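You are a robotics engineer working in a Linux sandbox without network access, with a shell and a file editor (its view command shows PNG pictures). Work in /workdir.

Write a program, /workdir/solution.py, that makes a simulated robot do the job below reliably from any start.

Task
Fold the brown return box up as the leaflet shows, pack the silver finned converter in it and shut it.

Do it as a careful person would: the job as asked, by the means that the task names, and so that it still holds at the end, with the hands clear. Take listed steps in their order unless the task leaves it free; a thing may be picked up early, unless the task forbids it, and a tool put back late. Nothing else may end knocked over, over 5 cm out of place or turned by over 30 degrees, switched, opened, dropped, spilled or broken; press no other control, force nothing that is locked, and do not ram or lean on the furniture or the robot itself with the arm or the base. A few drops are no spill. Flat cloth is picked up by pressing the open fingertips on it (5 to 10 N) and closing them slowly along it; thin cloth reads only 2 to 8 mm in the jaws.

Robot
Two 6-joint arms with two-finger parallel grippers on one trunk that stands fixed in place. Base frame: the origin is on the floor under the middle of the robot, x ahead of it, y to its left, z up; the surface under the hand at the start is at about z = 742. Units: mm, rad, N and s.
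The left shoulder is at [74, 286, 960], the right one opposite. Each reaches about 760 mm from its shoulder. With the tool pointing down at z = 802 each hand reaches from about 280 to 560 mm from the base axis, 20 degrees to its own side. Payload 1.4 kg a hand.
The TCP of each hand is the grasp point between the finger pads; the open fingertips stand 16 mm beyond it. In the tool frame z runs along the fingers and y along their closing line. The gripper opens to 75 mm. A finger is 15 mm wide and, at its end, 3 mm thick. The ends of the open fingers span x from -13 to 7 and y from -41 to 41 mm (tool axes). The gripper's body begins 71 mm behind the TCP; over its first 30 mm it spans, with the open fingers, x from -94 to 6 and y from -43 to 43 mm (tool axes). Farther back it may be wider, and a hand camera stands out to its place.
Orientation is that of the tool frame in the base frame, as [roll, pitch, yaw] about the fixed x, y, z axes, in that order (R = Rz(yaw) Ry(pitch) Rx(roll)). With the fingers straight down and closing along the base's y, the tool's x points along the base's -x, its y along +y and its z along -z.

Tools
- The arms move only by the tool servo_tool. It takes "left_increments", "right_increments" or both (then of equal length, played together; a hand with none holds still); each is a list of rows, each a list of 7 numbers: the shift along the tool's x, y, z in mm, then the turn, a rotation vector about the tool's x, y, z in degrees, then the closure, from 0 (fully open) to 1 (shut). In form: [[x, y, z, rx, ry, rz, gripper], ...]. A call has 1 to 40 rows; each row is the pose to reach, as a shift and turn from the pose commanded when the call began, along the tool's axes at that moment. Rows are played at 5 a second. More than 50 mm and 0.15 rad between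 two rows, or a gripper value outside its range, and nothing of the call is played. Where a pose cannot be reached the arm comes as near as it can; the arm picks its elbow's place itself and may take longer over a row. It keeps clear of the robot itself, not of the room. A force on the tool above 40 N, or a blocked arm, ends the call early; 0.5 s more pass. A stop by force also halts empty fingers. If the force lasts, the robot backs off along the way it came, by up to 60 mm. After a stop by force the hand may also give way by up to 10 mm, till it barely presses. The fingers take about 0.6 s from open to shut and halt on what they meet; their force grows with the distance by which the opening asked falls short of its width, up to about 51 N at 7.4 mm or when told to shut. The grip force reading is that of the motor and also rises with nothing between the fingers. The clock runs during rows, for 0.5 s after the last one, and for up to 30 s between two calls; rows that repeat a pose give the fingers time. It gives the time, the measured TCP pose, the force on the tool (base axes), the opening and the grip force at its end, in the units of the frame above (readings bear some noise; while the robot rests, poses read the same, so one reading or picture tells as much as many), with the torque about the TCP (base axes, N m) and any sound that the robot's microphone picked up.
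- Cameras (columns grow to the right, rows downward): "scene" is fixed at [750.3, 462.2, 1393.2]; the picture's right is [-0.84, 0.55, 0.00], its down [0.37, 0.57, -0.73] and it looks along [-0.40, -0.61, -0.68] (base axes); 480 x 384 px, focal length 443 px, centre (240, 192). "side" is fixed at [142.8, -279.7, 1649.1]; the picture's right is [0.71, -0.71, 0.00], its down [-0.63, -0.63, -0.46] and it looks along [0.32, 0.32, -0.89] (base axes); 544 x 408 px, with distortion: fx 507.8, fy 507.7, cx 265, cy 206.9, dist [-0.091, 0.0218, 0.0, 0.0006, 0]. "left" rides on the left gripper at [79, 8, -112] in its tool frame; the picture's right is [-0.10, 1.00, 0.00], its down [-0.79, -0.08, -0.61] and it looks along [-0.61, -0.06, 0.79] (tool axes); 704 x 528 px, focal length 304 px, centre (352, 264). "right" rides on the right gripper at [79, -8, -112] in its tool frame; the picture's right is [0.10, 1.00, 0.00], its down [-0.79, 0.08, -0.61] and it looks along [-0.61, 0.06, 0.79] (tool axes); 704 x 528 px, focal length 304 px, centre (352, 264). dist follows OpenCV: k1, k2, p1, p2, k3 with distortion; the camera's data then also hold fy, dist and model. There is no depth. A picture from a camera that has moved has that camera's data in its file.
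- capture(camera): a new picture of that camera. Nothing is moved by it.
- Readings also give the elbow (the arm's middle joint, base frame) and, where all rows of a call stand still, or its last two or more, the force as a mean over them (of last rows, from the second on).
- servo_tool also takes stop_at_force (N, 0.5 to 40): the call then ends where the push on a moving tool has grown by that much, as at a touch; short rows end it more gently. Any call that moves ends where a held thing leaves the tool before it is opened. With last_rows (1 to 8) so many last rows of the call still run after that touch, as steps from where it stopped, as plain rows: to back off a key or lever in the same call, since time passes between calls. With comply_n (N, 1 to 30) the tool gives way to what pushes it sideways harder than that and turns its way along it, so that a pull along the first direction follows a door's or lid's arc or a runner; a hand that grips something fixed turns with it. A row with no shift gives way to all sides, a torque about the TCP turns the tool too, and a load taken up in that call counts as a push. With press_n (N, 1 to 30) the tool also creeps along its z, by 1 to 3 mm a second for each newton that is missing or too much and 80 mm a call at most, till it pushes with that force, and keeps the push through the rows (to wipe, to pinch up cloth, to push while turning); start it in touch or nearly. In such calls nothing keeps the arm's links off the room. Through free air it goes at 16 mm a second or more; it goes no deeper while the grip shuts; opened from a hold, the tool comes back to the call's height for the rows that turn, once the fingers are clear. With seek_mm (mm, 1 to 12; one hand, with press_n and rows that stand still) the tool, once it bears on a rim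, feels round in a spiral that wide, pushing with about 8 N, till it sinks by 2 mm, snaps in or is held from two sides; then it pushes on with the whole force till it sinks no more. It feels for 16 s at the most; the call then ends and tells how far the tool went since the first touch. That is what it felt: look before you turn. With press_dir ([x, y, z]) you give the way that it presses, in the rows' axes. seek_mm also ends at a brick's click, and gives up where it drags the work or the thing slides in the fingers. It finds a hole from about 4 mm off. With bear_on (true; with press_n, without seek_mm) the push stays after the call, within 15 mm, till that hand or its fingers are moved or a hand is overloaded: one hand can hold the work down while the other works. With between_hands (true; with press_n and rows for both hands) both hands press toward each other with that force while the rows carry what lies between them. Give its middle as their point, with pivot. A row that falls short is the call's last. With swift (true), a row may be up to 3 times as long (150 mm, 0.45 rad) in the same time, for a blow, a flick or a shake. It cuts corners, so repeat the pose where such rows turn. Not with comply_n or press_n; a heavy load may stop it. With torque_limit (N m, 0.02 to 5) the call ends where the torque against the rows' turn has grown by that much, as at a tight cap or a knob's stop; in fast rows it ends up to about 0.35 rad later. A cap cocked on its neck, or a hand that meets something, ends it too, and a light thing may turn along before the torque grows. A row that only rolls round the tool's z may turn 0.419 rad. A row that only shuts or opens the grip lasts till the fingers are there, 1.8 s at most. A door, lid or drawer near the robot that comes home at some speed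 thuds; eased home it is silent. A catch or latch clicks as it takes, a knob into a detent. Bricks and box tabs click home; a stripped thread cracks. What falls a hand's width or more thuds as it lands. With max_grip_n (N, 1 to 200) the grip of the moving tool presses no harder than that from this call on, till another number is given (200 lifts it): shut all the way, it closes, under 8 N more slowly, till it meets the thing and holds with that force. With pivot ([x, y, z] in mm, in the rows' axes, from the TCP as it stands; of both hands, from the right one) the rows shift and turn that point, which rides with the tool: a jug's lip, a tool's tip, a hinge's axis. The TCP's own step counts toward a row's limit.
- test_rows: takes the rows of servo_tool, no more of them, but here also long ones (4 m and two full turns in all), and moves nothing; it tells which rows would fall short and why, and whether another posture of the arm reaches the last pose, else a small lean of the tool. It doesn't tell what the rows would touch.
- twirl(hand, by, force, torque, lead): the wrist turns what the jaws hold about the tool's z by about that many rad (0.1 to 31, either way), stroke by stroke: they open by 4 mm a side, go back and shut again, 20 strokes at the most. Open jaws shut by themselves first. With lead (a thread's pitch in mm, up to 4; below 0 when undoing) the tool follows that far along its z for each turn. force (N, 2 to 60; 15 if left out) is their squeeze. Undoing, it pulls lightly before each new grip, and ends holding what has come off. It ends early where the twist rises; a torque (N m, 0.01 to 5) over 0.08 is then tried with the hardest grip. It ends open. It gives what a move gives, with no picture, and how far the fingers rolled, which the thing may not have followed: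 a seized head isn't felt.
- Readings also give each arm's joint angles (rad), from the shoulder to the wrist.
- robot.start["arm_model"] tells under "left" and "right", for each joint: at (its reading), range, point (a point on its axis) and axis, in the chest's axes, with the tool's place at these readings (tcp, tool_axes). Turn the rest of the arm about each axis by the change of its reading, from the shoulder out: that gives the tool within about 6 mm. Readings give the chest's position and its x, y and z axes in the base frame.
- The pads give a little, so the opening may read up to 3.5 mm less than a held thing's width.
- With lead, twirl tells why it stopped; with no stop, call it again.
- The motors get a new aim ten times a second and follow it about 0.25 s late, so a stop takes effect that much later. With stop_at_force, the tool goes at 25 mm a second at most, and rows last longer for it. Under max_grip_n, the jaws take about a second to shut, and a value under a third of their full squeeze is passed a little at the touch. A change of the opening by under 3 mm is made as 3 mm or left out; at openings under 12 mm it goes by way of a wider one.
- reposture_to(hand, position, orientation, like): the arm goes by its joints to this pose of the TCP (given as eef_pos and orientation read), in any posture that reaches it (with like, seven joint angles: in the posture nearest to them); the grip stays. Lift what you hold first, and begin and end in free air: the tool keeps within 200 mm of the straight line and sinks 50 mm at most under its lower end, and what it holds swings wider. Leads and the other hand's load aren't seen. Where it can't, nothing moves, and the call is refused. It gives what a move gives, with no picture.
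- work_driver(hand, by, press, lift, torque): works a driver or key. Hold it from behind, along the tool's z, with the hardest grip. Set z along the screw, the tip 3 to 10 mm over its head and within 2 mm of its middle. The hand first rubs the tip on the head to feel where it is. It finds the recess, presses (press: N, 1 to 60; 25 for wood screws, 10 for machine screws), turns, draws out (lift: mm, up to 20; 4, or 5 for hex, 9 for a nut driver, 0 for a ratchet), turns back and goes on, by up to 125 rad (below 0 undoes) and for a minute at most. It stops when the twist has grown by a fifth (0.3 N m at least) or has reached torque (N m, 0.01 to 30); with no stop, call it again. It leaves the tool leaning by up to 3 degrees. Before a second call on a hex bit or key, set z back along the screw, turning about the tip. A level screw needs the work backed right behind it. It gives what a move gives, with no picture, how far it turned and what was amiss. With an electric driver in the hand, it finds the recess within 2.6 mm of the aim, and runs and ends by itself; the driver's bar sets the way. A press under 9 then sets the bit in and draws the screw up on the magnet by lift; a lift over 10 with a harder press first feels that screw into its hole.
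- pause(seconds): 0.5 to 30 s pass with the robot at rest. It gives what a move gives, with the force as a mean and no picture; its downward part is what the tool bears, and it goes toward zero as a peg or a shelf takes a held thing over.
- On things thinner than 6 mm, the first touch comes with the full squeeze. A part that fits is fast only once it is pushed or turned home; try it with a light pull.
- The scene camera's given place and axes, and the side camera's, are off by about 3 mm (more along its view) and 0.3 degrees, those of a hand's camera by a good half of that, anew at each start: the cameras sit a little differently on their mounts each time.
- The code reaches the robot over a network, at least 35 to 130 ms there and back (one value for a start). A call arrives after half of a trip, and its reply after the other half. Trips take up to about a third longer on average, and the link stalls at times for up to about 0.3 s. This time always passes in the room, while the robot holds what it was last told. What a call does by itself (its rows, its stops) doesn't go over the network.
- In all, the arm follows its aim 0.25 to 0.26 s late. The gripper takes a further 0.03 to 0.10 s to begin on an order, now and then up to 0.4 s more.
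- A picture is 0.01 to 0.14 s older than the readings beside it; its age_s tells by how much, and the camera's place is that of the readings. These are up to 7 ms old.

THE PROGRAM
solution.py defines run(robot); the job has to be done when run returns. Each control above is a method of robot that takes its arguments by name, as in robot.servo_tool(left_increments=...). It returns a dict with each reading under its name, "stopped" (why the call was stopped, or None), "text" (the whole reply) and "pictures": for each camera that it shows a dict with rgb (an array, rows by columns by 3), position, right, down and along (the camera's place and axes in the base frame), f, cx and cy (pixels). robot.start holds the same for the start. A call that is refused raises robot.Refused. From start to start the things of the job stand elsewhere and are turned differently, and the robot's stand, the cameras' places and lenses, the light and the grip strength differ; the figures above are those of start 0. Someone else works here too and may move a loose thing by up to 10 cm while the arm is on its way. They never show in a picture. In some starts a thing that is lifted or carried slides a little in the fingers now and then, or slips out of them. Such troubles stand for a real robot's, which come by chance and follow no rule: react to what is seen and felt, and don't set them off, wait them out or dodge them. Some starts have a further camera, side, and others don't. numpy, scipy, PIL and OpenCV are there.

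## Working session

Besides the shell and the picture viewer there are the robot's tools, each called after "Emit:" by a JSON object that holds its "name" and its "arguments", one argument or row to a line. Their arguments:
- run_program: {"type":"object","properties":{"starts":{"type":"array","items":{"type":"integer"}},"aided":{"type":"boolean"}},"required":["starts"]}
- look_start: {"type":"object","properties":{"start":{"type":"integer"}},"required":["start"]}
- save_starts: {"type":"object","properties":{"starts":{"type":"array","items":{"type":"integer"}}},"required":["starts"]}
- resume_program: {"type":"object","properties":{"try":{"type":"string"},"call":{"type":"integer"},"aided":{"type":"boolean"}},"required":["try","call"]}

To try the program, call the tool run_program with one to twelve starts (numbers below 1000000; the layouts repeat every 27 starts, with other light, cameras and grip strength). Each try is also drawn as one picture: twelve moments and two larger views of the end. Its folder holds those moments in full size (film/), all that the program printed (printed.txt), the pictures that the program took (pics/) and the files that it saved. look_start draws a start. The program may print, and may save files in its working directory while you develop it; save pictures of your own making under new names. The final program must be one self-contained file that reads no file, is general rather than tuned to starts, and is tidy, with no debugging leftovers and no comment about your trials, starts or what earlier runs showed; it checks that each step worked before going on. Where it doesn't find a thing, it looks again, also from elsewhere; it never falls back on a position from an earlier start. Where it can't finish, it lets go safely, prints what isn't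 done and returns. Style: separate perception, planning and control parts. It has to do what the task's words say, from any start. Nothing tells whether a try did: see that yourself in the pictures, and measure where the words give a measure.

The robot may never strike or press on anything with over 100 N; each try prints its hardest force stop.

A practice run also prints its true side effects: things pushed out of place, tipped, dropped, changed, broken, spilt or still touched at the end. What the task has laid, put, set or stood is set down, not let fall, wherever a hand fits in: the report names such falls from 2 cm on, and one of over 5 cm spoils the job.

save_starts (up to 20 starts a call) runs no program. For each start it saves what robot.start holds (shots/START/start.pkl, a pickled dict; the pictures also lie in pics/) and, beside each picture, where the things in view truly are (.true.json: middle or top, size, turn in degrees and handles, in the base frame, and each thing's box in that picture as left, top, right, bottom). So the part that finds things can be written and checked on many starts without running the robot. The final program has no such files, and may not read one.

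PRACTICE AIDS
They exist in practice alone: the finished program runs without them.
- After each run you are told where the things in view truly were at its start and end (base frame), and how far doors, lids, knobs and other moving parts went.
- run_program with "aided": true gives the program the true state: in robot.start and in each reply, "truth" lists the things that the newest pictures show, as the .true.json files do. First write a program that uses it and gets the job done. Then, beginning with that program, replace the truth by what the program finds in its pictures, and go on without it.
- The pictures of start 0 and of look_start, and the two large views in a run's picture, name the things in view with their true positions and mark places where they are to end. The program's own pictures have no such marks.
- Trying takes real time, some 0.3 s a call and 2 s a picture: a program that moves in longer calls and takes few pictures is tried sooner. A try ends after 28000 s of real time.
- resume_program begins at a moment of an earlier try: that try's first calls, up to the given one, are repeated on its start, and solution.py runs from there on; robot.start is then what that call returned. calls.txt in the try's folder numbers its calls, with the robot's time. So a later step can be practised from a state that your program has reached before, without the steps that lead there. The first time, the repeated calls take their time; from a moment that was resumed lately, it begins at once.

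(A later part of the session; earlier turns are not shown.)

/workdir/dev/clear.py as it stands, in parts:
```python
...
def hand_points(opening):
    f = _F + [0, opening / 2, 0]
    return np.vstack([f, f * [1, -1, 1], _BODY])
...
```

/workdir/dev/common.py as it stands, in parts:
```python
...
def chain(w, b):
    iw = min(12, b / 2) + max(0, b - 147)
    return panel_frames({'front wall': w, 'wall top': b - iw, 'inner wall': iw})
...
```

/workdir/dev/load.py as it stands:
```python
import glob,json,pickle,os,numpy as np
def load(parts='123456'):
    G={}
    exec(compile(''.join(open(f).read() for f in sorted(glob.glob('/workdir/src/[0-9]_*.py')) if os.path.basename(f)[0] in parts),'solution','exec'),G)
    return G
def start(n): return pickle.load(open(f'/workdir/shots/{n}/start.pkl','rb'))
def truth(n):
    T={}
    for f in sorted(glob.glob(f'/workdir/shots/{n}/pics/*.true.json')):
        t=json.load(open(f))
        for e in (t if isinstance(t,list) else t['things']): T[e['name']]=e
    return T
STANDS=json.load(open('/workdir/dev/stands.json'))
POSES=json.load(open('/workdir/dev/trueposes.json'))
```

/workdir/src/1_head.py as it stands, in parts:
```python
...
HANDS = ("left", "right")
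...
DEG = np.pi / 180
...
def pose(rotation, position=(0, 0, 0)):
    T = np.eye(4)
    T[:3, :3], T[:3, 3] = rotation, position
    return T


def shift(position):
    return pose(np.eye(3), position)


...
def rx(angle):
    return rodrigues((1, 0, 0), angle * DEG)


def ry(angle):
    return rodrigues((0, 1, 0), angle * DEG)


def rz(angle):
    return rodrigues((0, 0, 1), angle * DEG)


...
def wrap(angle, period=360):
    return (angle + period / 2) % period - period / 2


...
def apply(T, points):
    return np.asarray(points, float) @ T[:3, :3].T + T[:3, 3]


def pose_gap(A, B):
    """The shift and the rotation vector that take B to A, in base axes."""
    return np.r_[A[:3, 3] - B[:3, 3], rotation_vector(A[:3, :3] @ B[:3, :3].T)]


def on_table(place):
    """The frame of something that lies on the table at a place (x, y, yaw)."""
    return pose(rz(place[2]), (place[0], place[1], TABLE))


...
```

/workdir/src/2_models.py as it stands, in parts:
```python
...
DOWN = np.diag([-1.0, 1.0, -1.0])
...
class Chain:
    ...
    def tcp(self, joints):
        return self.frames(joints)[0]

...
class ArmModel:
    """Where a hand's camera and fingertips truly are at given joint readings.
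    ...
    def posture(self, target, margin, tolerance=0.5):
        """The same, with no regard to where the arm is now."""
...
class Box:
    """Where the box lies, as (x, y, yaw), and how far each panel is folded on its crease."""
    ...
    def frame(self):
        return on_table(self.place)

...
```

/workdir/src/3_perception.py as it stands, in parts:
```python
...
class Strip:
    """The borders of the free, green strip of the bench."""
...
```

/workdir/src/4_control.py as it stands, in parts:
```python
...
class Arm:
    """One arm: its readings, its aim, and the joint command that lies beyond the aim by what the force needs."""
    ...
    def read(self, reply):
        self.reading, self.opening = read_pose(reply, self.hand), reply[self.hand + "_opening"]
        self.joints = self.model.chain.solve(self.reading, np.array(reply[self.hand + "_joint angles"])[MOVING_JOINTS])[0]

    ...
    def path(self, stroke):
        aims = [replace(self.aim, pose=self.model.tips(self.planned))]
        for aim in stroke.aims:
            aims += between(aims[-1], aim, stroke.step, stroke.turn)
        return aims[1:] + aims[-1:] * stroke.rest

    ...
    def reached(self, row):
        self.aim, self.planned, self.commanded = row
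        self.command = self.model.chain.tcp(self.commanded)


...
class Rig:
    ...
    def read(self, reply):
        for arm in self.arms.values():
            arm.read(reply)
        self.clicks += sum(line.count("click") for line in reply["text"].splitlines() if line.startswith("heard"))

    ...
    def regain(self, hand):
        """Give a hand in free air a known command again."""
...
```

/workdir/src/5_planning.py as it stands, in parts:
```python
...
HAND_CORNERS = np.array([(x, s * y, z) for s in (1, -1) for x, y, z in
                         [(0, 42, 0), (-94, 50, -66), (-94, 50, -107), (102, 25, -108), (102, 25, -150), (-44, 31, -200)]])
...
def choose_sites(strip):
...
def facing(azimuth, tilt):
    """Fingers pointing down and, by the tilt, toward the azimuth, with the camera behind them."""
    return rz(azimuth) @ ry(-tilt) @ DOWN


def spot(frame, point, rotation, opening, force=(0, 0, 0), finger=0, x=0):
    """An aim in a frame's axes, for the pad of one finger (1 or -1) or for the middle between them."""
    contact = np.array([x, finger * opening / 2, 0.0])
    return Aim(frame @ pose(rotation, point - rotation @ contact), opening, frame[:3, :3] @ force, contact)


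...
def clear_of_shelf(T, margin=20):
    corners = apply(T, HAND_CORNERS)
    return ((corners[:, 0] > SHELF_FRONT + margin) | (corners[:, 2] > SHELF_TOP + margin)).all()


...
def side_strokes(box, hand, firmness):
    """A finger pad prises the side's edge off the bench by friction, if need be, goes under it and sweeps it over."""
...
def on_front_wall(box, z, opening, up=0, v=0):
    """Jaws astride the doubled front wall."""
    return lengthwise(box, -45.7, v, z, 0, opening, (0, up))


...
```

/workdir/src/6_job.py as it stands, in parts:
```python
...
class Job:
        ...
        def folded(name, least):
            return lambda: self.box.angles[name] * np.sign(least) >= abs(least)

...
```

```bash
cd /workdir; cat dev/clear.py | head -20 | cut -c1-200; cat > /tmp/t1.py <<'E'
import sys; sys.path.insert(0,'/workdir/dev')
from load import *
G=load(); globals().update(G)
exec(open('/workdir/dev/clear.py').read().split('def arm_points')[0])
S=start(1); M={h:ArmModel(S,h) for h in HANDS}
print({(tuple(v)):choose_sites(Strip(v[0],v[0]+450,v[1],v[1]+435)).front.tolist() for v in STANDS.values()})
for az in (185,195,205):
  for roll in (140,155,170):
    for tilt in (48,):
      out=[]
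      for place in ((365,62,90),(355,125,84),(365,50,96)):
        box=Box(np.array(place,float)).folded({'front wall':90,'wall top':65,'inner wall':115})
        a=spot(box.frame,(-53,60,43),rz(az)@ry(-tilt)@rz(roll)@DOWN,0)
        q=M['left'].posture(a.pose,0.0)
        ch=M['left'].chain
        H=apply(a.pose,hand_points(0)); R=apply(on_front_wall(box,12,10,0,12).pose,hand_points(10))
        L=hand_points(0)
        out.append('%s hands %.0f low %.0f'%(q is not None and np.degrees(np.minimum(q-ch.low,ch.high-q)).round()[3:], cKDTree(R).query(H)[0].min(), H[L[:,2]<-30,2].min()-740))
      print(az,roll,tilt,out)
E
python3 /tmp/t1.py
```

```text
# offline clearance model
from scipy.spatial import cKDTree
def _box(x, y, d, step=6):
    g = [np.linspace(a, b, max(2, int(abs(b - a) / step) + 1)) for a, b in (x, y, d)]
    P = np.stack(np.meshgrid(*g, indexing='ij'), -1).reshape(-1, 3)
    on = sum((P[:, i] == g[i][0]) | (P[:, i] == g[i][-1]) for i in range(3)) > 0
    return P[on] * [1, 1, -1]
_F = []
for d in np.r_[0:30:3, 30:82:6]:
    x0 = np.interp(d, [0, 20, 40, 58, 66], [-6, -20, -40, -65, -94]); t = np.interp(d, [0, 20, 40, 60], [3, 6, 13, 27])
    for x in np.linspace(x0, 7, int((7 - x0) / 5) + 2):
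        _F += [(x, 0, -d), (x, t, -d)]
_F = np.array(_F)
_BODY = np.vstack([_box((-90, 6), (-48, 48), (82, 107), 8), _box((60, 102), (-24, 24), (108, 150), 8), _box((-14, 66), (-4, 4), (129, 137), 8)] +
                  [[(-44 + 31 * np.cos(a), 31 * np.sin(a), -d) for a in np.arange(0, 6.28, .4)] for d in range(107, 200, 10)])
def hand_points(opening):
    f = _F + [0, opening / 2, 0]
    return np.vstack([f, f * [1, -1, 1], _BODY])
def arm_points(m, q):
    _, P, _ = m.chain.frames(q + m.x[:6]); P = P + m.x[6:9]
{(200, -250): [365.0, 60.0, 90.0], (200, -200): [365.0, 62.0, 90.0], (250, -150): [365.0, 62.0, 90.0], (200, -150): [365.0, 62.0, 90.0], (150, -100): [358.0, 75.0, 90.0], (300, -100): [365.0, 75.0, 90.0], (150, -150): [358.0, 62.0, 90.0], (200, -100): [365.0, 75.0, 90.0], (250, -200): [365.0, 62.0, 90.0], (150, -50): [358.0, 125.0, 90.0]}
185 140 48 ['[64. 49. 25.] hands 2 low 21', '[82. 42. 49.] hands 2 low 21', '[56. 54. 15.] hands 2 low 21']
185 155 48 ['[61. 49. 10.] hands 4 low 15', '[80. 41. 35.] hands 4 low 15', 'False hands 4 low 15']
185 170 48 ['False hands 2 low 15', '[78. 41. 20.] hands 2 low 15', 'False hands 2 low 15']
195 140 48 ['[50. 56. 12.] hands 1 low 21', '[65. 45. 35.] hands 1 low 21', '[44. 63.  3.] hands 1 low 21']
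195 155 48 ['False hands 2 low 15', '[62. 45. 20.] hands 2 low 15', 'False hands 2 low 15']
195 170 48 ['False hands 3 low 15', '[58. 45.  4.] hands 3 low 15', 'False hands 3 low 15']
205 140 48 ['[38. 65.  0.] hands 1 low 21', '[48. 51. 21.] hands 1 low 21', 'False hands 1 low 21']
205 155 48 ['False hands 2 low 15', '[43. 51.  5.] hands 2 low 15', 'False hands 2 low 15']
205 170 48 ['False hands 2 low 15', 'False hands 2 low 15', 'False hands 2 low 15']
```

```bash
cd /workdir; cat > /tmp/t1.py <<'E'
import sys; sys.path.insert(0,'/workdir/dev')
from load import *
G=load(); globals().update(G)
exec(open('/workdir/dev/clear.py').read().split('def arm_points')[0])
S=start(1); M={h:ArmModel(S,h) for h in HANDS}; L=hand_points(0)
for az in (195,210,225,240):
  for roll in (90,):
    for tilt in (45,55,65):
      out=[]
      for place in ((365,62,90),(350,125,84),(365,50,96)):
        box=Box(np.array(place,float)).folded({'front wall':90,'wall top':65,'inner wall':115})
        a=spot(box.frame,(-42,60,43),rz(az)@ry(-tilt)@rz(roll)@DOWN,0)
        q=M['left'].posture(a.pose,0.0); ch=M['left'].chain
        out.append(q is not None and np.degrees(np.minimum(q-ch.low,ch.high-q)).round()[2:].min())
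      H=apply(a.pose,L); c=[round(min(cKDTree(apply(on_front_wall(box,z,10,0,v).pose,hand_points(10))).query(H)[0].min() for z in (4,18))) for v in (12,-15)]
      print(az,roll,tilt,out,'hands',c,'low %.0f'%(H[L[:,2]<-30,2].min()-740),'shelf',clear_of_shelf(a.pose))
E
python3 /tmp/t1.py
```

```text
195 90 45 [np.float64(34.0), np.float64(30.0), np.float64(33.0)] hands [1, 2] low 60 shelf False
195 90 55 [np.float64(29.0), np.float64(26.0), np.float64(27.0)] hands [2, 11] low 51 shelf False
195 90 65 [np.float64(23.0), np.float64(24.0), np.float64(15.0)] hands [7, 19] low 34 shelf False
210 90 45 [np.float64(25.0), np.float64(18.0), np.float64(26.0)] hands [2, 2] low 60 shelf False
210 90 55 [np.float64(19.0), np.float64(14.0), np.float64(20.0)] hands [12, 11] low 51 shelf False
210 90 65 [np.float64(3.0), np.float64(10.0), np.float64(0.0)] hands [21, 23] low 34 shelf False
225 90 45 [np.float64(20.0), np.float64(10.0), np.float64(23.0)] hands [1, 2] low 60 shelf False
225 90 55 [np.float64(14.0), np.float64(5.0), np.float64(17.0)] hands [5, 6] low 51 shelf False
225 90 65 [False, False, False] hands [14, 21] low 34 shelf False
240 90 45 [np.float64(14.0), np.float64(5.0), np.float64(6.0)] hands [2, 2] low 60 shelf False
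240 90 55 [np.float64(13.0), False, np.float64(8.0)] hands [2, 6] low 51 shelf False
240 90 65 [False, False, np.float64(2.0)] hands [4, 21] low 34 shelf False
```

```bash
cd /workdir; cat > /tmp/t1.py <<'E'
import sys; sys.path.insert(0,'/workdir/dev')
from load import *
G=load(); globals().update(G)
exec(open('/workdir/dev/clear.py').read().split('def arm_points')[0])
S=start(1); M={h:ArmModel(S,h) for h in HANDS}; L=hand_points(0)
for v0 in (36,46):
 for az in (175,185,195):
  for roll in (90,100):
    for tilt in (66,72):
      out=[]; sh=1e9
      for place in ((365,62,90),(350,125,84),(365,50,96)):
        box=Box(np.array(place,float)).folded({'front wall':90,'wall top':65,'inner wall':115})
        a=spot(box.frame,(-46,v0,43),rz(az)@ry(-tilt)@rz(roll)@DOWN,0)
        q=M['left'].posture(a.pose,0.0); ch=M['left'].chain
        out.append(q is not None and int(np.degrees(np.minimum(q-ch.low,ch.high-q)).round()[2:].min()))
        H=apply(a.pose,L); sh=min(sh,np.hypot(np.maximum(H[:,0]-165,0),np.maximum(H[:,2]-855,0)).min())
      c=[round(min(cKDTree(apply(on_front_wall(box,z,10,0,v).pose,hand_points(10))).query(H)[0].min() for z in (4,18))) for v in (12,0)]
      print(v0,az,roll,tilt,out,'hands',c,'low %.0f'%(H[L[:,2]<-30,2].min()-740),'shelf %.0f'%sh)
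E
python3 /tmp/t1.py
```

```text
36 175 90 66 [26, 22, 31] hands [1, 2] low 33 shelf 61
36 175 90 72 [21, 16, 27] hands [1, 1] low 23 shelf 62
36 175 100 66 [26, 22, 31] hands [1, 1] low 19 shelf 61
36 175 100 72 [21, 16, 26] hands [1, 2] low 9 shelf 62
36 185 90 66 [33, 23, 34] hands [1, 2] low 33 shelf 41
36 185 90 72 [28, 17, 19] hands [0, 2] low 23 shelf 40
36 185 100 66 [32, 23, 32] hands [1, 1] low 19 shelf 40
36 185 100 72 [28, 17, 18] hands [1, 3] low 9 shelf 39
36 195 90 66 [27, 28, 19] hands [2, 2] low 33 shelf 21
36 195 90 72 [12, 23, 5] hands [2, 7] low 23 shelf 20
36 195 100 66 [25, 28, 17] hands [0, 7] low 19 shelf 19
36 195 100 72 [11, 23, 3] hands [1, 9] low 9 shelf 18
46 175 90 66 [27, 22, 32] hands [1, 2] low 33 shelf 51
46 175 90 72 [21, 16, 27] hands [1, 2] low 23 shelf 53
46 175 100 66 [26, 22, 32] hands [1, 1] low 19 shelf 51
46 175 100 72 [21, 16, 27] hands [2, 2] low 9 shelf 52
46 185 90 66 [33, 24, 31] hands [2, 2] low 33 shelf 31
46 185 90 72 [28, 18, 16] hands [2, 5] low 23 shelf 30
46 185 100 66 [33, 23, 29] hands [1, 3] low 19 shelf 30
46 185 100 72 [27, 17, 15] hands [3, 8] low 9 shelf 29
46 195 90 66 [24, 27, 17] hands [1, 4] low 33 shelf 11
46 195 90 72 [9, 23, 2] hands [5, 9] low 23 shelf 10
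46 195 100 66 [23, 27, 15] hands [6, 11] low 19 shelf 9
46 195 100 72 [8, 23, 0] hands [8, 15] low 9 shelf 9
```

```bash
cd /workdir; cat > /tmp/t1.py <<'E'
import sys; sys.path.insert(0,'/workdir/dev')
from load import *
import itertools
G=load(); globals().update(G)
exec(open('/workdir/dev/clear.py').read().split('def arm_points')[0])
S=start(1); M={h:ArmModel(S,h) for h in HANDS}; L=hand_points(0); ch=M['left'].chain
box=Box(np.array((360,62,90.)))
RT={(v,lean):cKDTree(np.vstack([apply(box.frame@pose(rx(lean)@rz(-90)@DOWN,(-45.7,v,z)),hand_points(10)) for z in (4,16)])) for v in (12,0,-15) for lean in (0,10)}
res=[]
for v0,az,roll,tilt in itertools.product((50,60,68),(170,180,190,200),(90,105,120,135),(50,56,62,68,74)):
    R=rz(az)@ry(-tilt)@rz(roll)@DOWN
    tipP=np.array([(x,s*3,0) for x in (-6,7) for s in (1,-1)])@R.T; P20=np.array([(x,s*6,-20) for x in (-20,7) for s in (1,-1)])@R.T
    a0,a1=tipP[tipP[:,2].argmin()],P20[P20[:,2].argmin()]; alpha=np.degrees(np.arctan2(a1[2]-a0[2],a1[0]-a0[0]))
    if alpha>14 or alpha<-3: continue
    a=spot(box.frame,(-47,v0,43),R,0); H=apply(a.pose,L)
    low=H[L[:,2]<-30,2].min()-740; sh=np.hypot(np.maximum(H[:,0]-165,0),np.maximum(H[:,2]-855,0)).min()
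    if low<14 or sh<22: continue
    c={k:round(t.query(H)[0].min()) for k,t in RT.items()}
    if max(c.values())<12: continue
    out=[]
    for place in ((365,62,90),(355,125,84),(365,50,96)):
        q=M['left'].posture(spot(on_table(place),(-47,v0,43),R,0).pose,0.0); out.append(-1 if q is None else int(np.degrees(np.minimum(q-ch.low,ch.high-q))[2:].min()))
    if min(out)>8: print(v0,az,roll,tilt,'alpha %.0f low %.0f shelf %.0f'%(alpha,low,sh),out,list(c.values()))
print(list(RT))
E
python3 /tmp/t1.py
```

```text
50 180 120 56 alpha 8 low 17 shelf 47 [38, 32, 38] [1, 3, 3, 7, 7, 12]
50 180 135 50 alpha 9 low 20 shelf 69 [38, 38, 27] [1, 3, 3, 8, 7, 14]
50 190 120 50 alpha 13 low 29 shelf 41 [34, 34, 30] [3, 6, 5, 12, 11, 12]
50 190 120 56 alpha 8 low 17 shelf 36 [32, 33, 27] [3, 12, 10, 19, 17, 21]
50 190 135 50 alpha 9 low 20 shelf 63 [25, 32, 15] [2, 6, 4, 14, 8, 18]
50 200 120 50 alpha 13 low 29 shelf 36 [27, 24, 19] [3, 15, 9, 14, 10, 14]
50 200 120 56 alpha 8 low 17 shelf 29 [25, 23, 17] [11, 22, 17, 22, 17, 22]
60 180 120 56 alpha 8 low 17 shelf 37 [38, 32, 36] [2, 7, 5, 10, 10, 14]
60 180 135 50 alpha 9 low 20 shelf 61 [37, 38, 26] [3, 7, 4, 12, 12, 14]
60 190 120 50 alpha 13 low 29 shelf 33 [32, 31, 29] [4, 12, 11, 12, 11, 12]
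60 190 120 56 alpha 8 low 17 shelf 27 [30, 30, 26] [9, 17, 16, 21, 17, 20]
60 190 135 50 alpha 9 low 20 shelf 56 [24, 29, 14] [3, 13, 5, 18, 14, 18]
60 200 120 50 alpha 13 low 29 shelf 28 [25, 22, 18] [7, 14, 11, 13, 11, 14]
68 180 120 56 alpha 8 low 17 shelf 30 [37, 32, 34] [5, 9, 7, 12, 12, 17]
68 180 135 50 alpha 9 low 20 shelf 55 [36, 38, 25] [3, 11, 8, 14, 13, 14]
68 190 120 50 alpha 13 low 29 shelf 27 [30, 29, 28] [8, 12, 11, 12, 11, 12]
68 190 135 50 alpha 9 low 20 shelf 50 [23, 27, 13] [5, 17, 10, 18, 14, 18]
68 200 120 50 alpha 13 low 29 shelf 23 [23, 20, 17] [10, 14, 11, 14, 11, 14]
[(12, 0), (12, 10), (0, 0), (0, 10), (-15, 0), (-15, 10)]
```

```bash
cd /workdir; for s in 33 52; do grep -n "STOP\|== [234]" runs/068_start$s/printed.txt | head -8; done; awk '$1>=196 && $1<=232' runs/068_start33/trace.txt | cut -c1-200 | head -32; sed -n '/^21[0-9]/p' runs/068_start33/calls.txt | cut -c1-250 | head
```

```text
15:== 2 lay the blank straight: ok, attempts 4, call 185, t 350
19:== 3 fold up the left side: ok, attempts 1, call 201, t 382
22:   STOP call 214 stopped in row 10 (right hand): the arm was blocked (hand on something outside); the commanded pose is now the
30:== 4 fold up the right side: FAILED, attempts 3, call 262, t 507
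15:== 2 lay the blank straight: ok, attempts 5, call 185, t 319
19:== 3 fold up the left side: ok, attempts 1, call 201, t 350
22:   STOP call 214 stopped in row 10 (right hand): the arm was blocked (hand on something outside); the commanded pose is now the
27:   STOP call 233 stopped in row 10 (right hand): the arm was blocked (hand on something outside); the commanded pose is now the
32:   STOP call 252 stopped in row 10 (right hand): the arm was blocked (hand on something outside); the commanded pose is now the
37:   STOP call 271 stopped in row 10 (left hand): the force on the tool passed its limit at 40 N (the readings are from after the
40:== 4 fold up the right side: FAILED, attempts 3, call 281, t 481
196 l aim (0 129 16) is (-1 128 17) open 30.1 F[-0.2 -0.2 0.9] o[-2.0 -6.7 22.4] | [378.6, 97.0, -7.3] ls8
197 l aim (0 113 0) is (0 114 1) open 30.4 F[2.5 3.9 3.7] o[-2.3 -6.7 22.7] | [378.6, 97.0, -7.3] ls8
198 l aim (0 57 19) is (-1 59 23) open 30.1 F[-0.5 2.0 4.8] o[-2.4 -5.5 23.1] | [378.6, 97.0, -7.3] ls135
199 l aim (0 100 75) is (-4 100 71) open 30.1 F[0.4 -0.9 -0.7] o[-1.3 -6.1 22.5] | [378.8, 97.0, -7.0] ls70
200 l aim (-51 161 165) is (-51 158 164) open 0.0 F[1.7 -0.1 -0.9] o[-1.4 -6.0 22.1] | [378.8, 97.4, -7.2] ls70
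202 r aim (2 -55 3) is (0 -57 2) open 45.1 F[-2.2 -1.5 0.8] o[1.8 0.6 0.0] | [379.0, 97.6, -7.2] ls70
203 r aim (2 -55 3) is (0 -57 2) open 45.1 F[-0.2 0.0 0.5] o[1.8 0.4 0.0] | [379.0, 98.0, -7.0] ls70
204 r aim (-2 -79 105) is (-3 -81 100) open 45.1 F[-0.9 -0.2 -1.6] o[1.8 -0.1 0.7] | [379.0, 98.0, -7.0] ls70
205 r aim (-18 -168 165) is (-19 -168 161) open 0.0 F[0.5 0.3 -1.5] o[2.0 0.5 1.0] | [379.0, 98.0, -7.0] ls70
206 l aim (0 52 70) is (0 54 72) open 44.8 F[0.4 -0.1 1.1] o[0.7 -0.4 -0.8] | [379.0, 98.0, -7.0] ls70
208 l aim (0 52 14) is (1 51 17) open 44.8 F[0.1 0.5 0.9] o[0.7 0.3 -0.8] | [379.0, 98.0, -7.0] ls70
209 l aim (0 52 3) is (-4 52 1) open 44.8 F[-1.2 4.5 17.8] o[0.0 0.3 -1.3] | [379.0, 97.6, -7.2] ls70
211 r aim (0 -130 70) is (0 -132 73) open 30.1 F[-1.2 -2.2 1.6] o[-0.8 5.4 19.1] | [379.0, 97.4, -7.2] ls70
212 r aim (0 -128 14) is (2 -129 18) open 30.1 F[0.9 -1.2 0.3] o[-0.6 4.5 18.1] | [379.0, 97.0, -7.0] ls70
213 r aim (0 -126 1) is (0 -130 0) open 29.7 F[-0.9 -1.1 3.3] o[-0.4 5.0 19.0] | [379.0, 97.0, -7.0] ls70
214 r aim (1 -106 1) is (1 -106 1) open 29.7 F[0.2 -1.2 0.7] o[-0.4 1.5 3.1] | [379.4, 98.6, -7.5] ls70
215 r aim (1 -106 1) is (3 -101 2) open 30.1 F[1.1 -0.2 -0.5] o[-0.9 1.8 2.5] | [379.4, 98.6, -7.5] ls70
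216 r aim (1 -106 1) is (3 -101 2) open 30.1 F[0.7 0.6 0.9] o[-0.2 0.6 2.2] | [379.4, 98.6, -7.5] ls70
217 r aim (1 -108 105) is (1 -103 102) open 30.1 F[1.8 1.7 -1.4] o[-0.6 0.8 3.2] | [379.4, 98.4, -7.5] ls70
218 l aim (-2 48 6) is (-2 48 6) open 44.8 F[-0.7 1.3 2.0] o[0.4 0.4 -0.9] | [379.4, 98.4, -7.5] ls70
219 l aim (-2 48 6) is (-2 48 6) open 44.8 F[0.1 0.7 2.4] o[-0.5 -0.1 -1.8] | [379.4, 98.4, -7.5] ls70
220 l aim (-5 72 105) is (-11 71 98) open 44.8 F[-0.7 -1.1 -1.5] o[0.3 -0.3 -1.3] | [379.4, 98.4, -7.5] ls70
221 l aim (-52 161 165) is (-54 157 161) open 0.0 F[-4.9 0.1 -2.3] o[0.1 0.4 -1.5] | [379.4, 98.4, -7.5] ls70
222 r aim (-18 -168 165) is (-17 -164 162) open 0.0 F[5.5 2.9 1.1] o[-0.5 -0.2 -1.1] | [379.4, 98.4, -7.5] ls70
225 l aim (0 52 70) is (-1 53 69) open 45.1 F[-0.2 0.9 0.4] o[0.7 0.7 -0.1] | [379.4, 98.4, -7.5] ls70
227 l aim (0 52 14) is (-1 52 11) open 45.1 F[-1.9 0.4 2.0] o[2.0 1.9 -0.1] | [379.4, 98.4, -7.5] ls70
228 l aim (0 52 3) is (-1 50 0) open 45.1 F[3.0 7.2 20.5] o[1.4 0.9 0.1] | [379.4, 98.4, -7.5] ls70
230 r aim (0 -130 70) is (0 -121 72) open 30.1 F[-2.5 -1.4 -0.2] o[2.3 6.0 20.4] | [379.4, 98.0, -7.3] ls70
231 r aim (0 -129 14) is (3 -114 17) open 30.1 F[-0.3 -0.4 0.7] o[2.4 6.0 20.6] | [379.4, 98.0, -7.3] ls70
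232 r aim (0 -127 1) is (2 -115 3) open 30.1 F[-1.7 -2.8 3.0] o[2.5 6.7 20.6] | [379.2, 98.0, -7.3] ls70
210 397.5 s capture
211 399.6 s servo_tool
212 401.0 s servo_tool
213 402.5 s servo_tool
214 405.6 s servo_tool
215 406.6 s servo_tool
216 407.8 s servo_tool
217 410.2 s servo_tool
218 411.3 s servo_tool
219 412.5 s servo_tool
```

```bash
cd /workdir; awk '($1>=190 && $1<=195) || ($1>=211 && $1<=215) || ($1>=230 && $1<=234) || ($1>=249 && $1<=253)' runs/068_start52/trace.txt | cut -c1-160; echo; awk '$1>=189 && $1<=195' runs/068_start33/trace.txt | cut -c1-160; echo;  awk '($1>=211 && $1<=216)' runs/068_start27/trace.txt | cut -c1-160; grep -rh "blocked" runs/*/printed.txt | cut -c1-260 | sort | uniq -c | sort -rn | head -8
```

```text
191 l aim (0 130 70) is (0 131 70) open 30.0 F[-1.7 2.1 0.5] o[-0.9 -4.5 23.0] | [371.2, 89.8, -6.4] 
192 l aim (0 129 14) is (3 129 15) open 30.0 F[-3.6 2.7 0.6] o[-0.7 -6.1 23.1] | [371.2, 89.8, -6.4] 
193 l aim (0 127 1) is (1 128 0) open 30.0 F[-0.1 1.7 2.4] o[-1.1 -5.2 22.4] | [371.2, 89.8, -6.4] 
194 l aim (0 117 0) is (2 115 0) open 31.7 F[1.3 19.1 3.1] o[-1.5 -7.0 23.7] | [371.2, 89.8, -6.4] 
195 l aim (0 111 22) is (2 112 16) open 31.4 F[2.3 15.6 0.9] o[-1.3 -6.4 24.2] | [371.4, 89.2, -6.1] ls25
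211 r aim (0 -130 70) is (0 -130 70) open 30.0 F[-2.4 -3.4 -0.1] o[0.8 7.1 21.1] | [372.0, 90.2, -6.4] ls70
212 r aim (0 -129 14) is (4 -128 18) open 30.0 F[-0.2 0.3 1.2] o[0.7 6.8 21.5] | [372.0, 90.2, -6.4] ls70
213 r aim (0 -127 1) is (2 -130 2) open 29.7 F[0.8 0.6 2.7] o[0.9 6.3 21.1] | [372.0, 90.2, -6.4] ls70
214 r aim (2 -106 3) is (2 -106 3) open 30.0 F[-0.2 -1.2 0.6] o[0.5 1.4 3.6] | [372.0, 89.8, -6.4] ls70
215 r aim (2 -106 3) is (3 -104 3) open 30.0 F[1.2 0.3 0.2] o[0.0 1.4 3.4] | [372.0, 89.8, -6.4] ls70
230 r aim (0 -129 70) is (0 -123 70) open 30.0 F[-2.5 -2.7 -0.5] o[-0.9 5.9 21.5] | [372.0, 89.8, -6.4] ls70
231 r aim (0 -129 14) is (3 -117 16) open 30.0 F[0.7 0.4 1.3] o[-0.8 6.2 21.8] | [372.0, 89.8, -6.4] ls70
232 r aim (0 -127 1) is (0 -120 2) open 30.0 F[-2.0 -2.4 3.7] o[-1.0 6.8 21.2] | [371.8, 89.2, -6.6] ls70
233 r aim (-1 -104 3) is (-1 -104 3) open 30.0 F[-0.6 -1.2 -0.1] o[0.6 1.5 4.4] | [372.0, 90.8, -6.4] ls70
234 r aim (-1 -104 3) is (0 -103 3) open 30.4 F[0.5 -0.4 0.1] o[-0.8 1.5 2.9] | [372.0, 90.8, -6.4] ls70
249 r aim (0 -130 70) is (0 -123 72) open 30.0 F[-1.1 -2.8 -0.2] o[0.7 5.8 22.4] | [372.2, 90.2, -6.6] ls70
250 r aim (0 -129 14) is (4 -119 17) open 30.0 F[0.8 0.3 1.1] o[1.0 5.8 21.6] | [372.0, 90.2, -6.4] ls70
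251 r aim (0 -127 1) is (4 -120 2) open 30.0 F[-1.3 -0.5 3.6] o[1.9 5.6 21.6] | [372.0, 90.0, -6.5] ls70
252 r aim (2 -103 3) is (2 -103 3) open 30.0 F[0.2 -1.5 0.3] o[0.2 3.2 5.8] | [372.8, 93.8, -6.4] ls70
253 r aim (2 -103 3) is (4 -99 3) open 30.0 F[0.2 0.0 1.3] o[-0.6 1.6 3.8] | [373.0, 93.8, -6.4] ls70

189 r aim (0 -52 3) is (-3 -53 2) open 45.1 F[-4.9 -7.4 22.3] o[2.5 0.1 0.0] | [378.4, 97.0, -7.3] 
191 l aim (0 129 70) is (-3 130 70) open 30.1 F[-1.9 0.0 0.7] o[-3.2 -7.6 22.2] | [378.4, 97.0, -7.3] 
192 l aim (0 128 14) is (0 128 17) open 30.1 F[0.5 0.4 1.4] o[-3.4 -6.5 22.4] | [378.4, 97.0, -7.3] 
193 l aim (0 126 1) is (-1 127 0) open 30.1 F[0.5 0.6 2.3] o[-3.2 -5.9 22.2] | [378.4, 97.0, -7.3] 
194 l aim (0 116 0) is (0 115 0) open 31.8 F[1.5 17.2 2.6] o[-2.4 -6.8 24.3] | [378.6, 97.0, -7.3] 
195 l aim (0 111 22) is (0 112 16) open 31.1 F[0.5 14.6 0.7] o[-1.6 -6.9 23.1] | [378.6, 97.0, -7.3] ls25

211 l aim (150 73 3) is (150 72 4) open 39.2 F[-0.5 -1.1 -0.8] o[1.6 1.1 -0.1] | [367.8, 56.7, -1.0] ls70 rs76 rfe85 rbe-72
212 l aim (150 73 3) is (150 73 3) open 39.2 F[-2.4 -0.1 0.5] o[2.3 0.2 0.4] | [367.8, 56.7, -1.0] ls70 rs76 rfe85 rbe-72
213 l aim (142 96 105) is (140 95 101) open 39.2 F[2.0 -1.6 -1.6] o[1.9 0.5 0.8] | [367.8, 56.7, -1.0] ls70 rs76 rfe85 rbe-72
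214 l aim (-34 165 165) is (-33 163 163) open 0.0 F[4.4 -0.2 -0.6] o[1.3 0.8 0.3] | [367.8, 56.8, -1.1] ls70 rs76 rfe85 rbe-72
215 r aim (150 -72 70) is (150 -76 71) open 40.0 F[-3.6 -2.8 0.4] o[2.3 0.2 0.6] | [367.8, 56.7, -1.0] ls70 rs76 rfe85 rbe-72
      4 Trying to fold up the right side: stopped in row 10 (right hand): the arm was blocked (hand on something outside); the commanded pose is now the measured one.
      2    STOP call 214 stopped in row 10 (right hand): the arm was blocked (hand on something outside); the commanded pose is now the
      1    STOP call 252 stopped in row 10 (right hand): the arm was blocked (hand on something outside); the commanded pose is now the
      1    STOP call 233 stopped in row 10 (right hand): the arm was blocked (hand on something outside); the commanded pose is now the
```

```bash
cd /workdir; cat > /tmp/t2.py <<'E'
import sys; sys.path.insert(0,'/workdir/dev')
from load import *
G=load(); globals().update(G)
class R: pass
for run in ('068_start33','068_start52','068_start27','068_start28','067_start4','066_start1'):
    S=pickle.load(open(f'/workdir/runs/{run}/state_3.pkl','rb')); box=Box(*S['box']).folded({'left side':0})
    for h in HANDS:
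        a=Arm(S['start'],h); a.model.errors,a.model.tips_in_camera=S['arms'][h]['errors'],S['arms'][h]['tips']
        st=side_strokes(box,h,18); a.planned=a.commanded=a.model.posture(st[1].aims[0].pose,0.02); a.aim=st[1].aims[0]
        a.reached(a.rows([a.aim])[-1])
        rows=a.rows(a.path(st[2])); _,q,c=rows[-1]; g=pose_gap(a.model.chain.tcp(c),a.model.chain.tcp(q))
        print(run,h,np.round(box.place),len(rows),'gap %.0f mm %.2f rad'%(norm(g[:3]),norm(g[3:])),'dq',np.round(c-q,2),'q',np.round(np.degrees(q)),'margin',np.round(np.degrees(np.minimum(c-a.model.chain.low,a.model.chain.high-c)).min()))
E
python3 /tmp/t2.py
```

```text
068_start33 left [364. 107.  -6.] 7 gap 88 mm 0.36 rad dq [ 0.08  0.01 -0.01 -0.08 -0.34  0.11] q [ 13.  37. 109.  30.  85.   9.] margin 63.0
068_start33 right [364. 107.  -6.] 10 gap 131 mm 0.48 rad dq [ 0.06 -0.02 -0.06 -0.36 -0.23  0.1 ] q [39. 51. 82. 44. 86. 45.] margin 60.0
068_start52 left [361.  93.  -5.] 7 gap 87 mm 0.35 rad dq [ 0.08  0.01 -0.01 -0.1  -0.34  0.1 ] q [ 15.  38. 109.  31.  85.  11.] margin 63.0
068_start52 right [361.  93.  -5.] 10 gap 131 mm 0.48 rad dq [ 0.06 -0.02 -0.06 -0.36 -0.23  0.09] q [39. 49. 87. 40. 87. 45.] margin 65.0
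068_start27 left [359.  63.   1.] 7 gap 100 mm 0.39 rad dq [ 0.07 -0.   -0.03 -0.2  -0.32  0.1 ] q [ 21.  37. 110.  29.  86.  19.] margin 66.0
068_start27 right [359.  63.   1.] 9 gap 116 mm 0.43 rad dq [ 0.07 -0.01 -0.04 -0.29 -0.27  0.1 ] q [34. 49. 88. 42. 86. 35.] margin 62.0
068_start28 left [362.  94.   4.] 7 gap 93 mm 0.38 rad dq [ 0.07 -0.   -0.03 -0.18 -0.33  0.07] q [ 15.  36. 113.  32.  88.  19.] margin 63.0
068_start28 right [362.  94.   4.] 10 gap 123 mm 0.45 rad dq [ 0.08 -0.01 -0.04 -0.31 -0.27  0.08] q [40. 54. 78. 46. 90. 34.] margin 57.0
067_start4 left [360.  93.   4.] 7 gap 91 mm 0.38 rad dq [ 0.07 -0.   -0.02 -0.17 -0.33  0.07] q [ 14.  36. 113.  33.  87.  19.] margin 64.0
067_start4 right [360.  93.   4.] 10 gap 121 mm 0.45 rad dq [ 0.08 -0.01 -0.04 -0.3  -0.27  0.08] q [40. 52. 81. 44. 87. 38.] margin 60.0
066_start1 left [363.  93.   5.] 7 gap 95 mm 0.39 rad dq [ 0.07 -0.   -0.03 -0.19 -0.32  0.07] q [ 15.  35. 114.  32.  88.  20.] margin 63.0
066_start1 right [363.  93.   5.] 10 gap 122 mm 0.45 rad dq [ 0.08 -0.01 -0.04 -0.3  -0.28  0.08] q [40. 54. 77. 47. 90. 33.] margin 56.0
```

```bash
cd /workdir; grep -n "== [23]" runs/068_start28/printed.txt; awk '$1>=180 && $1<=235' runs/068_start28/trace.txt | grep -E " l aim \(0 1[0-9][0-9] [0-9]{1,2}\)| r aim \(0 -1[0-9][0-9] [0-9]{1,2}\)" | cut -c1-140; for r in 068_start27 067_start4 066_start1; do echo $r; grep -E " l aim \(0 1(1[1-9]|2[5-7]) [0-9]{1,2}\)| r aim \(0 -1(1[1-9]|2[5-7]) [0-9]{1,2}\)" runs/$r/trace.txt | cut -c1-140 | sed 's/ o\[[^]]*\]//; s/| \[.*\]//'; done
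```

```text
16:== 2 lay the blank straight: ok, attempts 2, call 180, t 304
21:== 3 fold up the left side: ok, attempts 2, call 207, t 362
186 l aim (0 130 70) is (1 130 72) open 30.4 F[-0.7 0.7 -0.3] o[0.6 -7.4 21.5] | [357.0, 94.0, 4.9] 
187 l aim (0 128 14) is (2 129 17) open 30.4 F[-0.1 -0.2 1.5] o[1.0 -6.7 20.7] | [357.0, 94.0, 4.9] 
188 l aim (0 126 1) is (2 129 0) open 30.2 F[-0.7 0.9 1.9] o[-0.1 -7.2 21.9] | [357.0, 94.0, 4.9] 
189 l aim (0 116 0) is (1 117 1) open 32.0 F[1.7 17.9 1.6] o[0.2 -8.7 22.0] | [357.0, 94.0, 4.9] 
190 l aim (0 111 22) is (16 30 34) open 30.4 F[-0.6 0.3 0.7] o[-0.5 -7.9 21.1] | [357.0, 94.0, 4.9] 
191 l aim (0 130 16) is (0 128 16) open 30.4 F[0.7 -0.2 0.3] o[-0.5 -6.8 21.6] | [357.0, 94.0, 4.9] 
192 l aim (0 113 0) is (2 118 1) open 30.8 F[0.1 6.4 4.0] o[-0.6 -7.8 22.3] | [357.0, 94.4, 5.0] 
197 l aim (0 129 70) is (1 130 72) open 30.4 F[-0.9 0.1 0.4] o[0.0 -6.9 21.1] | [357.0, 95.2, 5.0] 
198 l aim (0 128 14) is (2 128 17) open 30.4 F[1.2 0.7 0.9] o[0.5 -6.9 21.3] | [357.0, 95.4, 5.0] 
199 l aim (0 126 1) is (0 128 0) open 30.4 F[-2.2 1.7 2.2] o[0.1 -6.9 20.7] | [357.0, 95.4, 5.0] 
200 l aim (0 116 0) is (0 115 0) open 32.0 F[-4.2 19.6 4.4] o[0.1 -8.7 22.5] | [357.0, 95.4, 5.0] 
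201 l aim (0 111 22) is (1 112 17) open 31.7 F[-0.7 15.7 2.3] o[0.1 -7.6 22.1] | [357.0, 95.0, 4.9] ls27
202 l aim (0 129 16) is (0 129 17) open 30.4 F[0.8 -1.0 -0.6] o[0.5 -6.3 21.4] | [357.0, 95.0, 4.9] ls9
203 l aim (0 113 0) is (3 113 1) open 30.6 F[0.7 4.0 2.1] o[0.0 -7.2 20.6] | [357.0, 95.4, 5.0] ls11
205 l aim (0 100 75) is (-1 102 72) open 30.4 F[0.5 -1.1 -1.5] o[0.1 -7.5 21.5] | [357.0, 95.8, 5.0] ls70
217 r aim (0 -129 70) is (0 -131 71) open 30.1 F[-2.4 -2.3 0.0] o[0.9 7.0 20.8] | [357.0, 95.8, 5.0] ls70
218 r aim (0 -128 14) is (1 -128 18) open 30.1 F[0.6 0.5 -0.1] o[0.7 6.7 21.0] | [357.0, 95.6, 5.0] ls70
219 r aim (0 -126 1) is (-2 -129 2) open 29.9 F[0.0 -1.5 3.9] o[0.7 6.2 20.5] | [357.0, 95.4, 5.0] ls70
220 r aim (0 -116 0) is (0 -118 1) open 31.7 F[-0.4 -21.6 3.6] o[0.4 7.1 22.2] | [357.0, 95.6, 5.0] ls70
221 r aim (0 -111 22) is (2 -116 10) open 31.3 F[0.8 -16.2 -0.5] o[0.4 8.7 22.3] | [357.2, 96.2, 5.3] ls70 rs15
222 r aim (0 -129 16) is (-2 -128 12) open 30.1 F[2.6 1.3 0.1] o[-0.6 7.5 21.0] | [357.2, 96.0, 5.4] ls70 rs5
223 r aim (0 -113 0) is (0 -116 2) open 30.2 F[-2.2 -6.6 3.0] o[0.1 7.0 21.3] | [357.2, 95.8, 5.3] ls70 rs6
068_start27
160 l aim (0 126 1) is (0 126 -1) open 30.0 F[-0.5 0.0 2.2]  
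161 l aim (0 116 0) is (2 116 -1) open 31.8 F[-0.6 19.0 3.9]  
162 l aim (0 111 22) is (3 113 16) open 31.4 F[1.5 15.2 1.7]  ls25
164 l aim (0 114 0) is (1 115 1) open 30.3 F[0.9 4.8 1.5]  ls8
180 r aim (0 -126 1) is (1 -129 1) open 30.0 F[-1.7 -2.0 2.6]  ls70
181 r aim (0 -116 0) is (0 -117 1) open 31.8 F[-2.0 -19.3 3.9]  ls70
182 r aim (0 -111 22) is (0 -116 10) open 31.4 F[-1.8 -15.7 -0.2]  ls70 rs14
184 r aim (0 -114 0) is (0 -117 2) open 30.3 F[-3.3 -5.9 3.3]  ls70 rs4
067_start4
160 l aim (0 127 1) is (1 127 0) open 29.9 F[0.1 0.5 1.9]  
161 l aim (0 117 0) is (-1 118 0) open 31.5 F[-2.2 18.9 3.6]  
162 l aim (0 111 22) is (0 112 21) open 31.3 F[-0.2 14.7 3.0]  ls34
164 l aim (0 114 0) is (2 115 1) open 30.1 F[-1.6 2.9 2.7]  ls12
180 r aim (0 -127 1) is (-3 -130 1) open 29.9 F[-1.4 -1.6 3.7]  ls70
181 r aim (0 -117 0) is (-1 -117 1) open 31.5 F[-1.6 -21.2 4.6]  ls70
182 r aim (0 -111 22) is (-1 -115 14) open 31.3 F[0.8 -17.1 2.0]  ls70 rs20
184 r aim (0 -114 0) is (0 -117 2) open 30.1 F[-2.3 -5.0 4.2]  ls70 rs6
066_start1
190 l aim (0 126 1) is (1 126 0) open 29.4 F[-0.9 1.0 2.1]  
191 l aim (0 116 0) is (0 118 -1) open 31.1 F[-2.7 19.5 3.4]  
192 l aim (0 111 22) is (0 114 17) open 30.8 F[-1.2 14.9 1.9]  ls28
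194 l aim (0 114 0) is (1 116 1) open 29.7 F[-0.7 4.5 2.7]  ls10
210 r aim (0 -126 1) is (0 -128 2) open 30.0 F[-0.3 -0.7 2.9]  ls70
211 r aim (0 -116 0) is (1 -117 1) open 31.6 F[-5.7 -24.4 4.3]  ls70
212 r aim (0 -111 22) is (2 -115 14) open 31.4 F[7.6 -9.6 -0.3]  ls70 rs19
214 r aim (0 -114 0) is (1 -116 2) open 30.2 F[0.3 -4.1 0.3]  ls70 rs6
```

```bash
cd /workdir
cat > /tmp/t3.py <<'E'
import sys; sys.path.insert(0,'/workdir/dev')
from load import *
G=load(); globals().update(G)
S=pickle.load(open('/workdir/runs/068_start39/state_0.pkl','rb'))
M={h:ArmModel(S['start'],h) for h in HANDS}
for h in HANDS: M[h].errors,M[h].tips_in_camera=S['arms'][h]['errors'],S['arms'][h]['tips']
print(S['strip'],S['box'][0],np.degrees(M['right'].errors[:6]).round(1))
start_=(235,-22,63)
for hand in HANDS:
  for flip in (0,180):
    for tilt in (0,10,20,28,-10,-15,-20,-28):
        grip = rz(flip) @ (9 * np.tan(tilt * DEG), 0, 3 + abs(tilt) / 14)
        T=on_table(start_)@pose(facing(flip,tilt),grip); c=apply(T,HAND_CORNERS)
        gap=np.maximum(c[:,0]-165,c[:,2]-850).min()
        out=[]
        for TT in (shift((0,0,67))@T,T):
            q=M[hand].posture(TT,0.0); out.append(None if q is None else np.degrees(np.minimum(q-M[hand].chain.low,M[hand].chain.high-q)).round().astype(int).tolist())
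        if gap>5: print(hand,flip,tilt,round(gap),out)
xs=[]
for n in range(27):
    c=truth(n)['silver finned converter']; xs.append((round(c['centre'][0]),round(c['centre'][1]),round(wrap(c['yaw'],180)),n))
print(sorted(xs))
E
python3 /tmp/t3.py
```

```text
{'front': np.float64(144.1413970604246), 'back': np.float64(594.1413970604247), 'right': np.float64(-89.16392805710501), 'left': np.float64(345.836071942895)} [300.94139706 169.03607194  26.15097552] [ 0.3  0.3  0.6 -0.7 -1.2  3.9]
left 0 -10 18 [[122, 95, 59, 52, 77, 1], [122, 85, 55, 66, 77, 0]]
left 0 -15 25 [[124, 96, 57, 56, 72, 2], [124, 85, 53, 70, 72, 2]]
left 0 -20 31 [[126, 96, 54, 59, 67, 4], [126, 84, 51, 74, 67, 4]]
left 0 -28 30 [[130, 94, 51, 65, 59, 6], [130, 82, 49, 80, 59, 6]]
right 0 -10 18 [[115, 79, 70, 26, 87, 109], [115, 71, 74, 37, 87, 109]]
right 0 -15 25 [[115, 74, 63, 19, 86, 109], [115, 66, 67, 30, 87, 109]]
right 0 -20 31 [[115, 68, 56, 12, 86, 109], [114, 61, 59, 23, 86, 110]]
right 0 -28 30 [[114, 60, 44, 1, 86, 110], [114, 52, 46, 10, 86, 110]]
[(234, -39, -4, 14), (240, -25, 63, 12), (241, -81, 21, 20), (287, -128, 45, 7), (328, -132, 17, 1), (333, -30, -15, 21), (343, -81, -8, 19), (357, -46, 24, 17), (369, -142, -13, 25), (372, -82, -58, 13), (377, -201, 22, 0), (383, 12, 37, 26), (385, -67, 74, 6), (401, -100, 20, 15), (403, -53, 17, 24), (432, -94, 14, 3), (451, -68, -3, 10), (452, -90, 41, 16), (457, -97, 22, 2), (461, -16, -39, 4), (462, -30, 64, 22), (463, -36, -37, 23), (468, -89, 4, 8), (499, -83, 5, 18), (500, -125, 75, 11), (534, -86, 58, 5), (593, -94, -14, 9)]
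```

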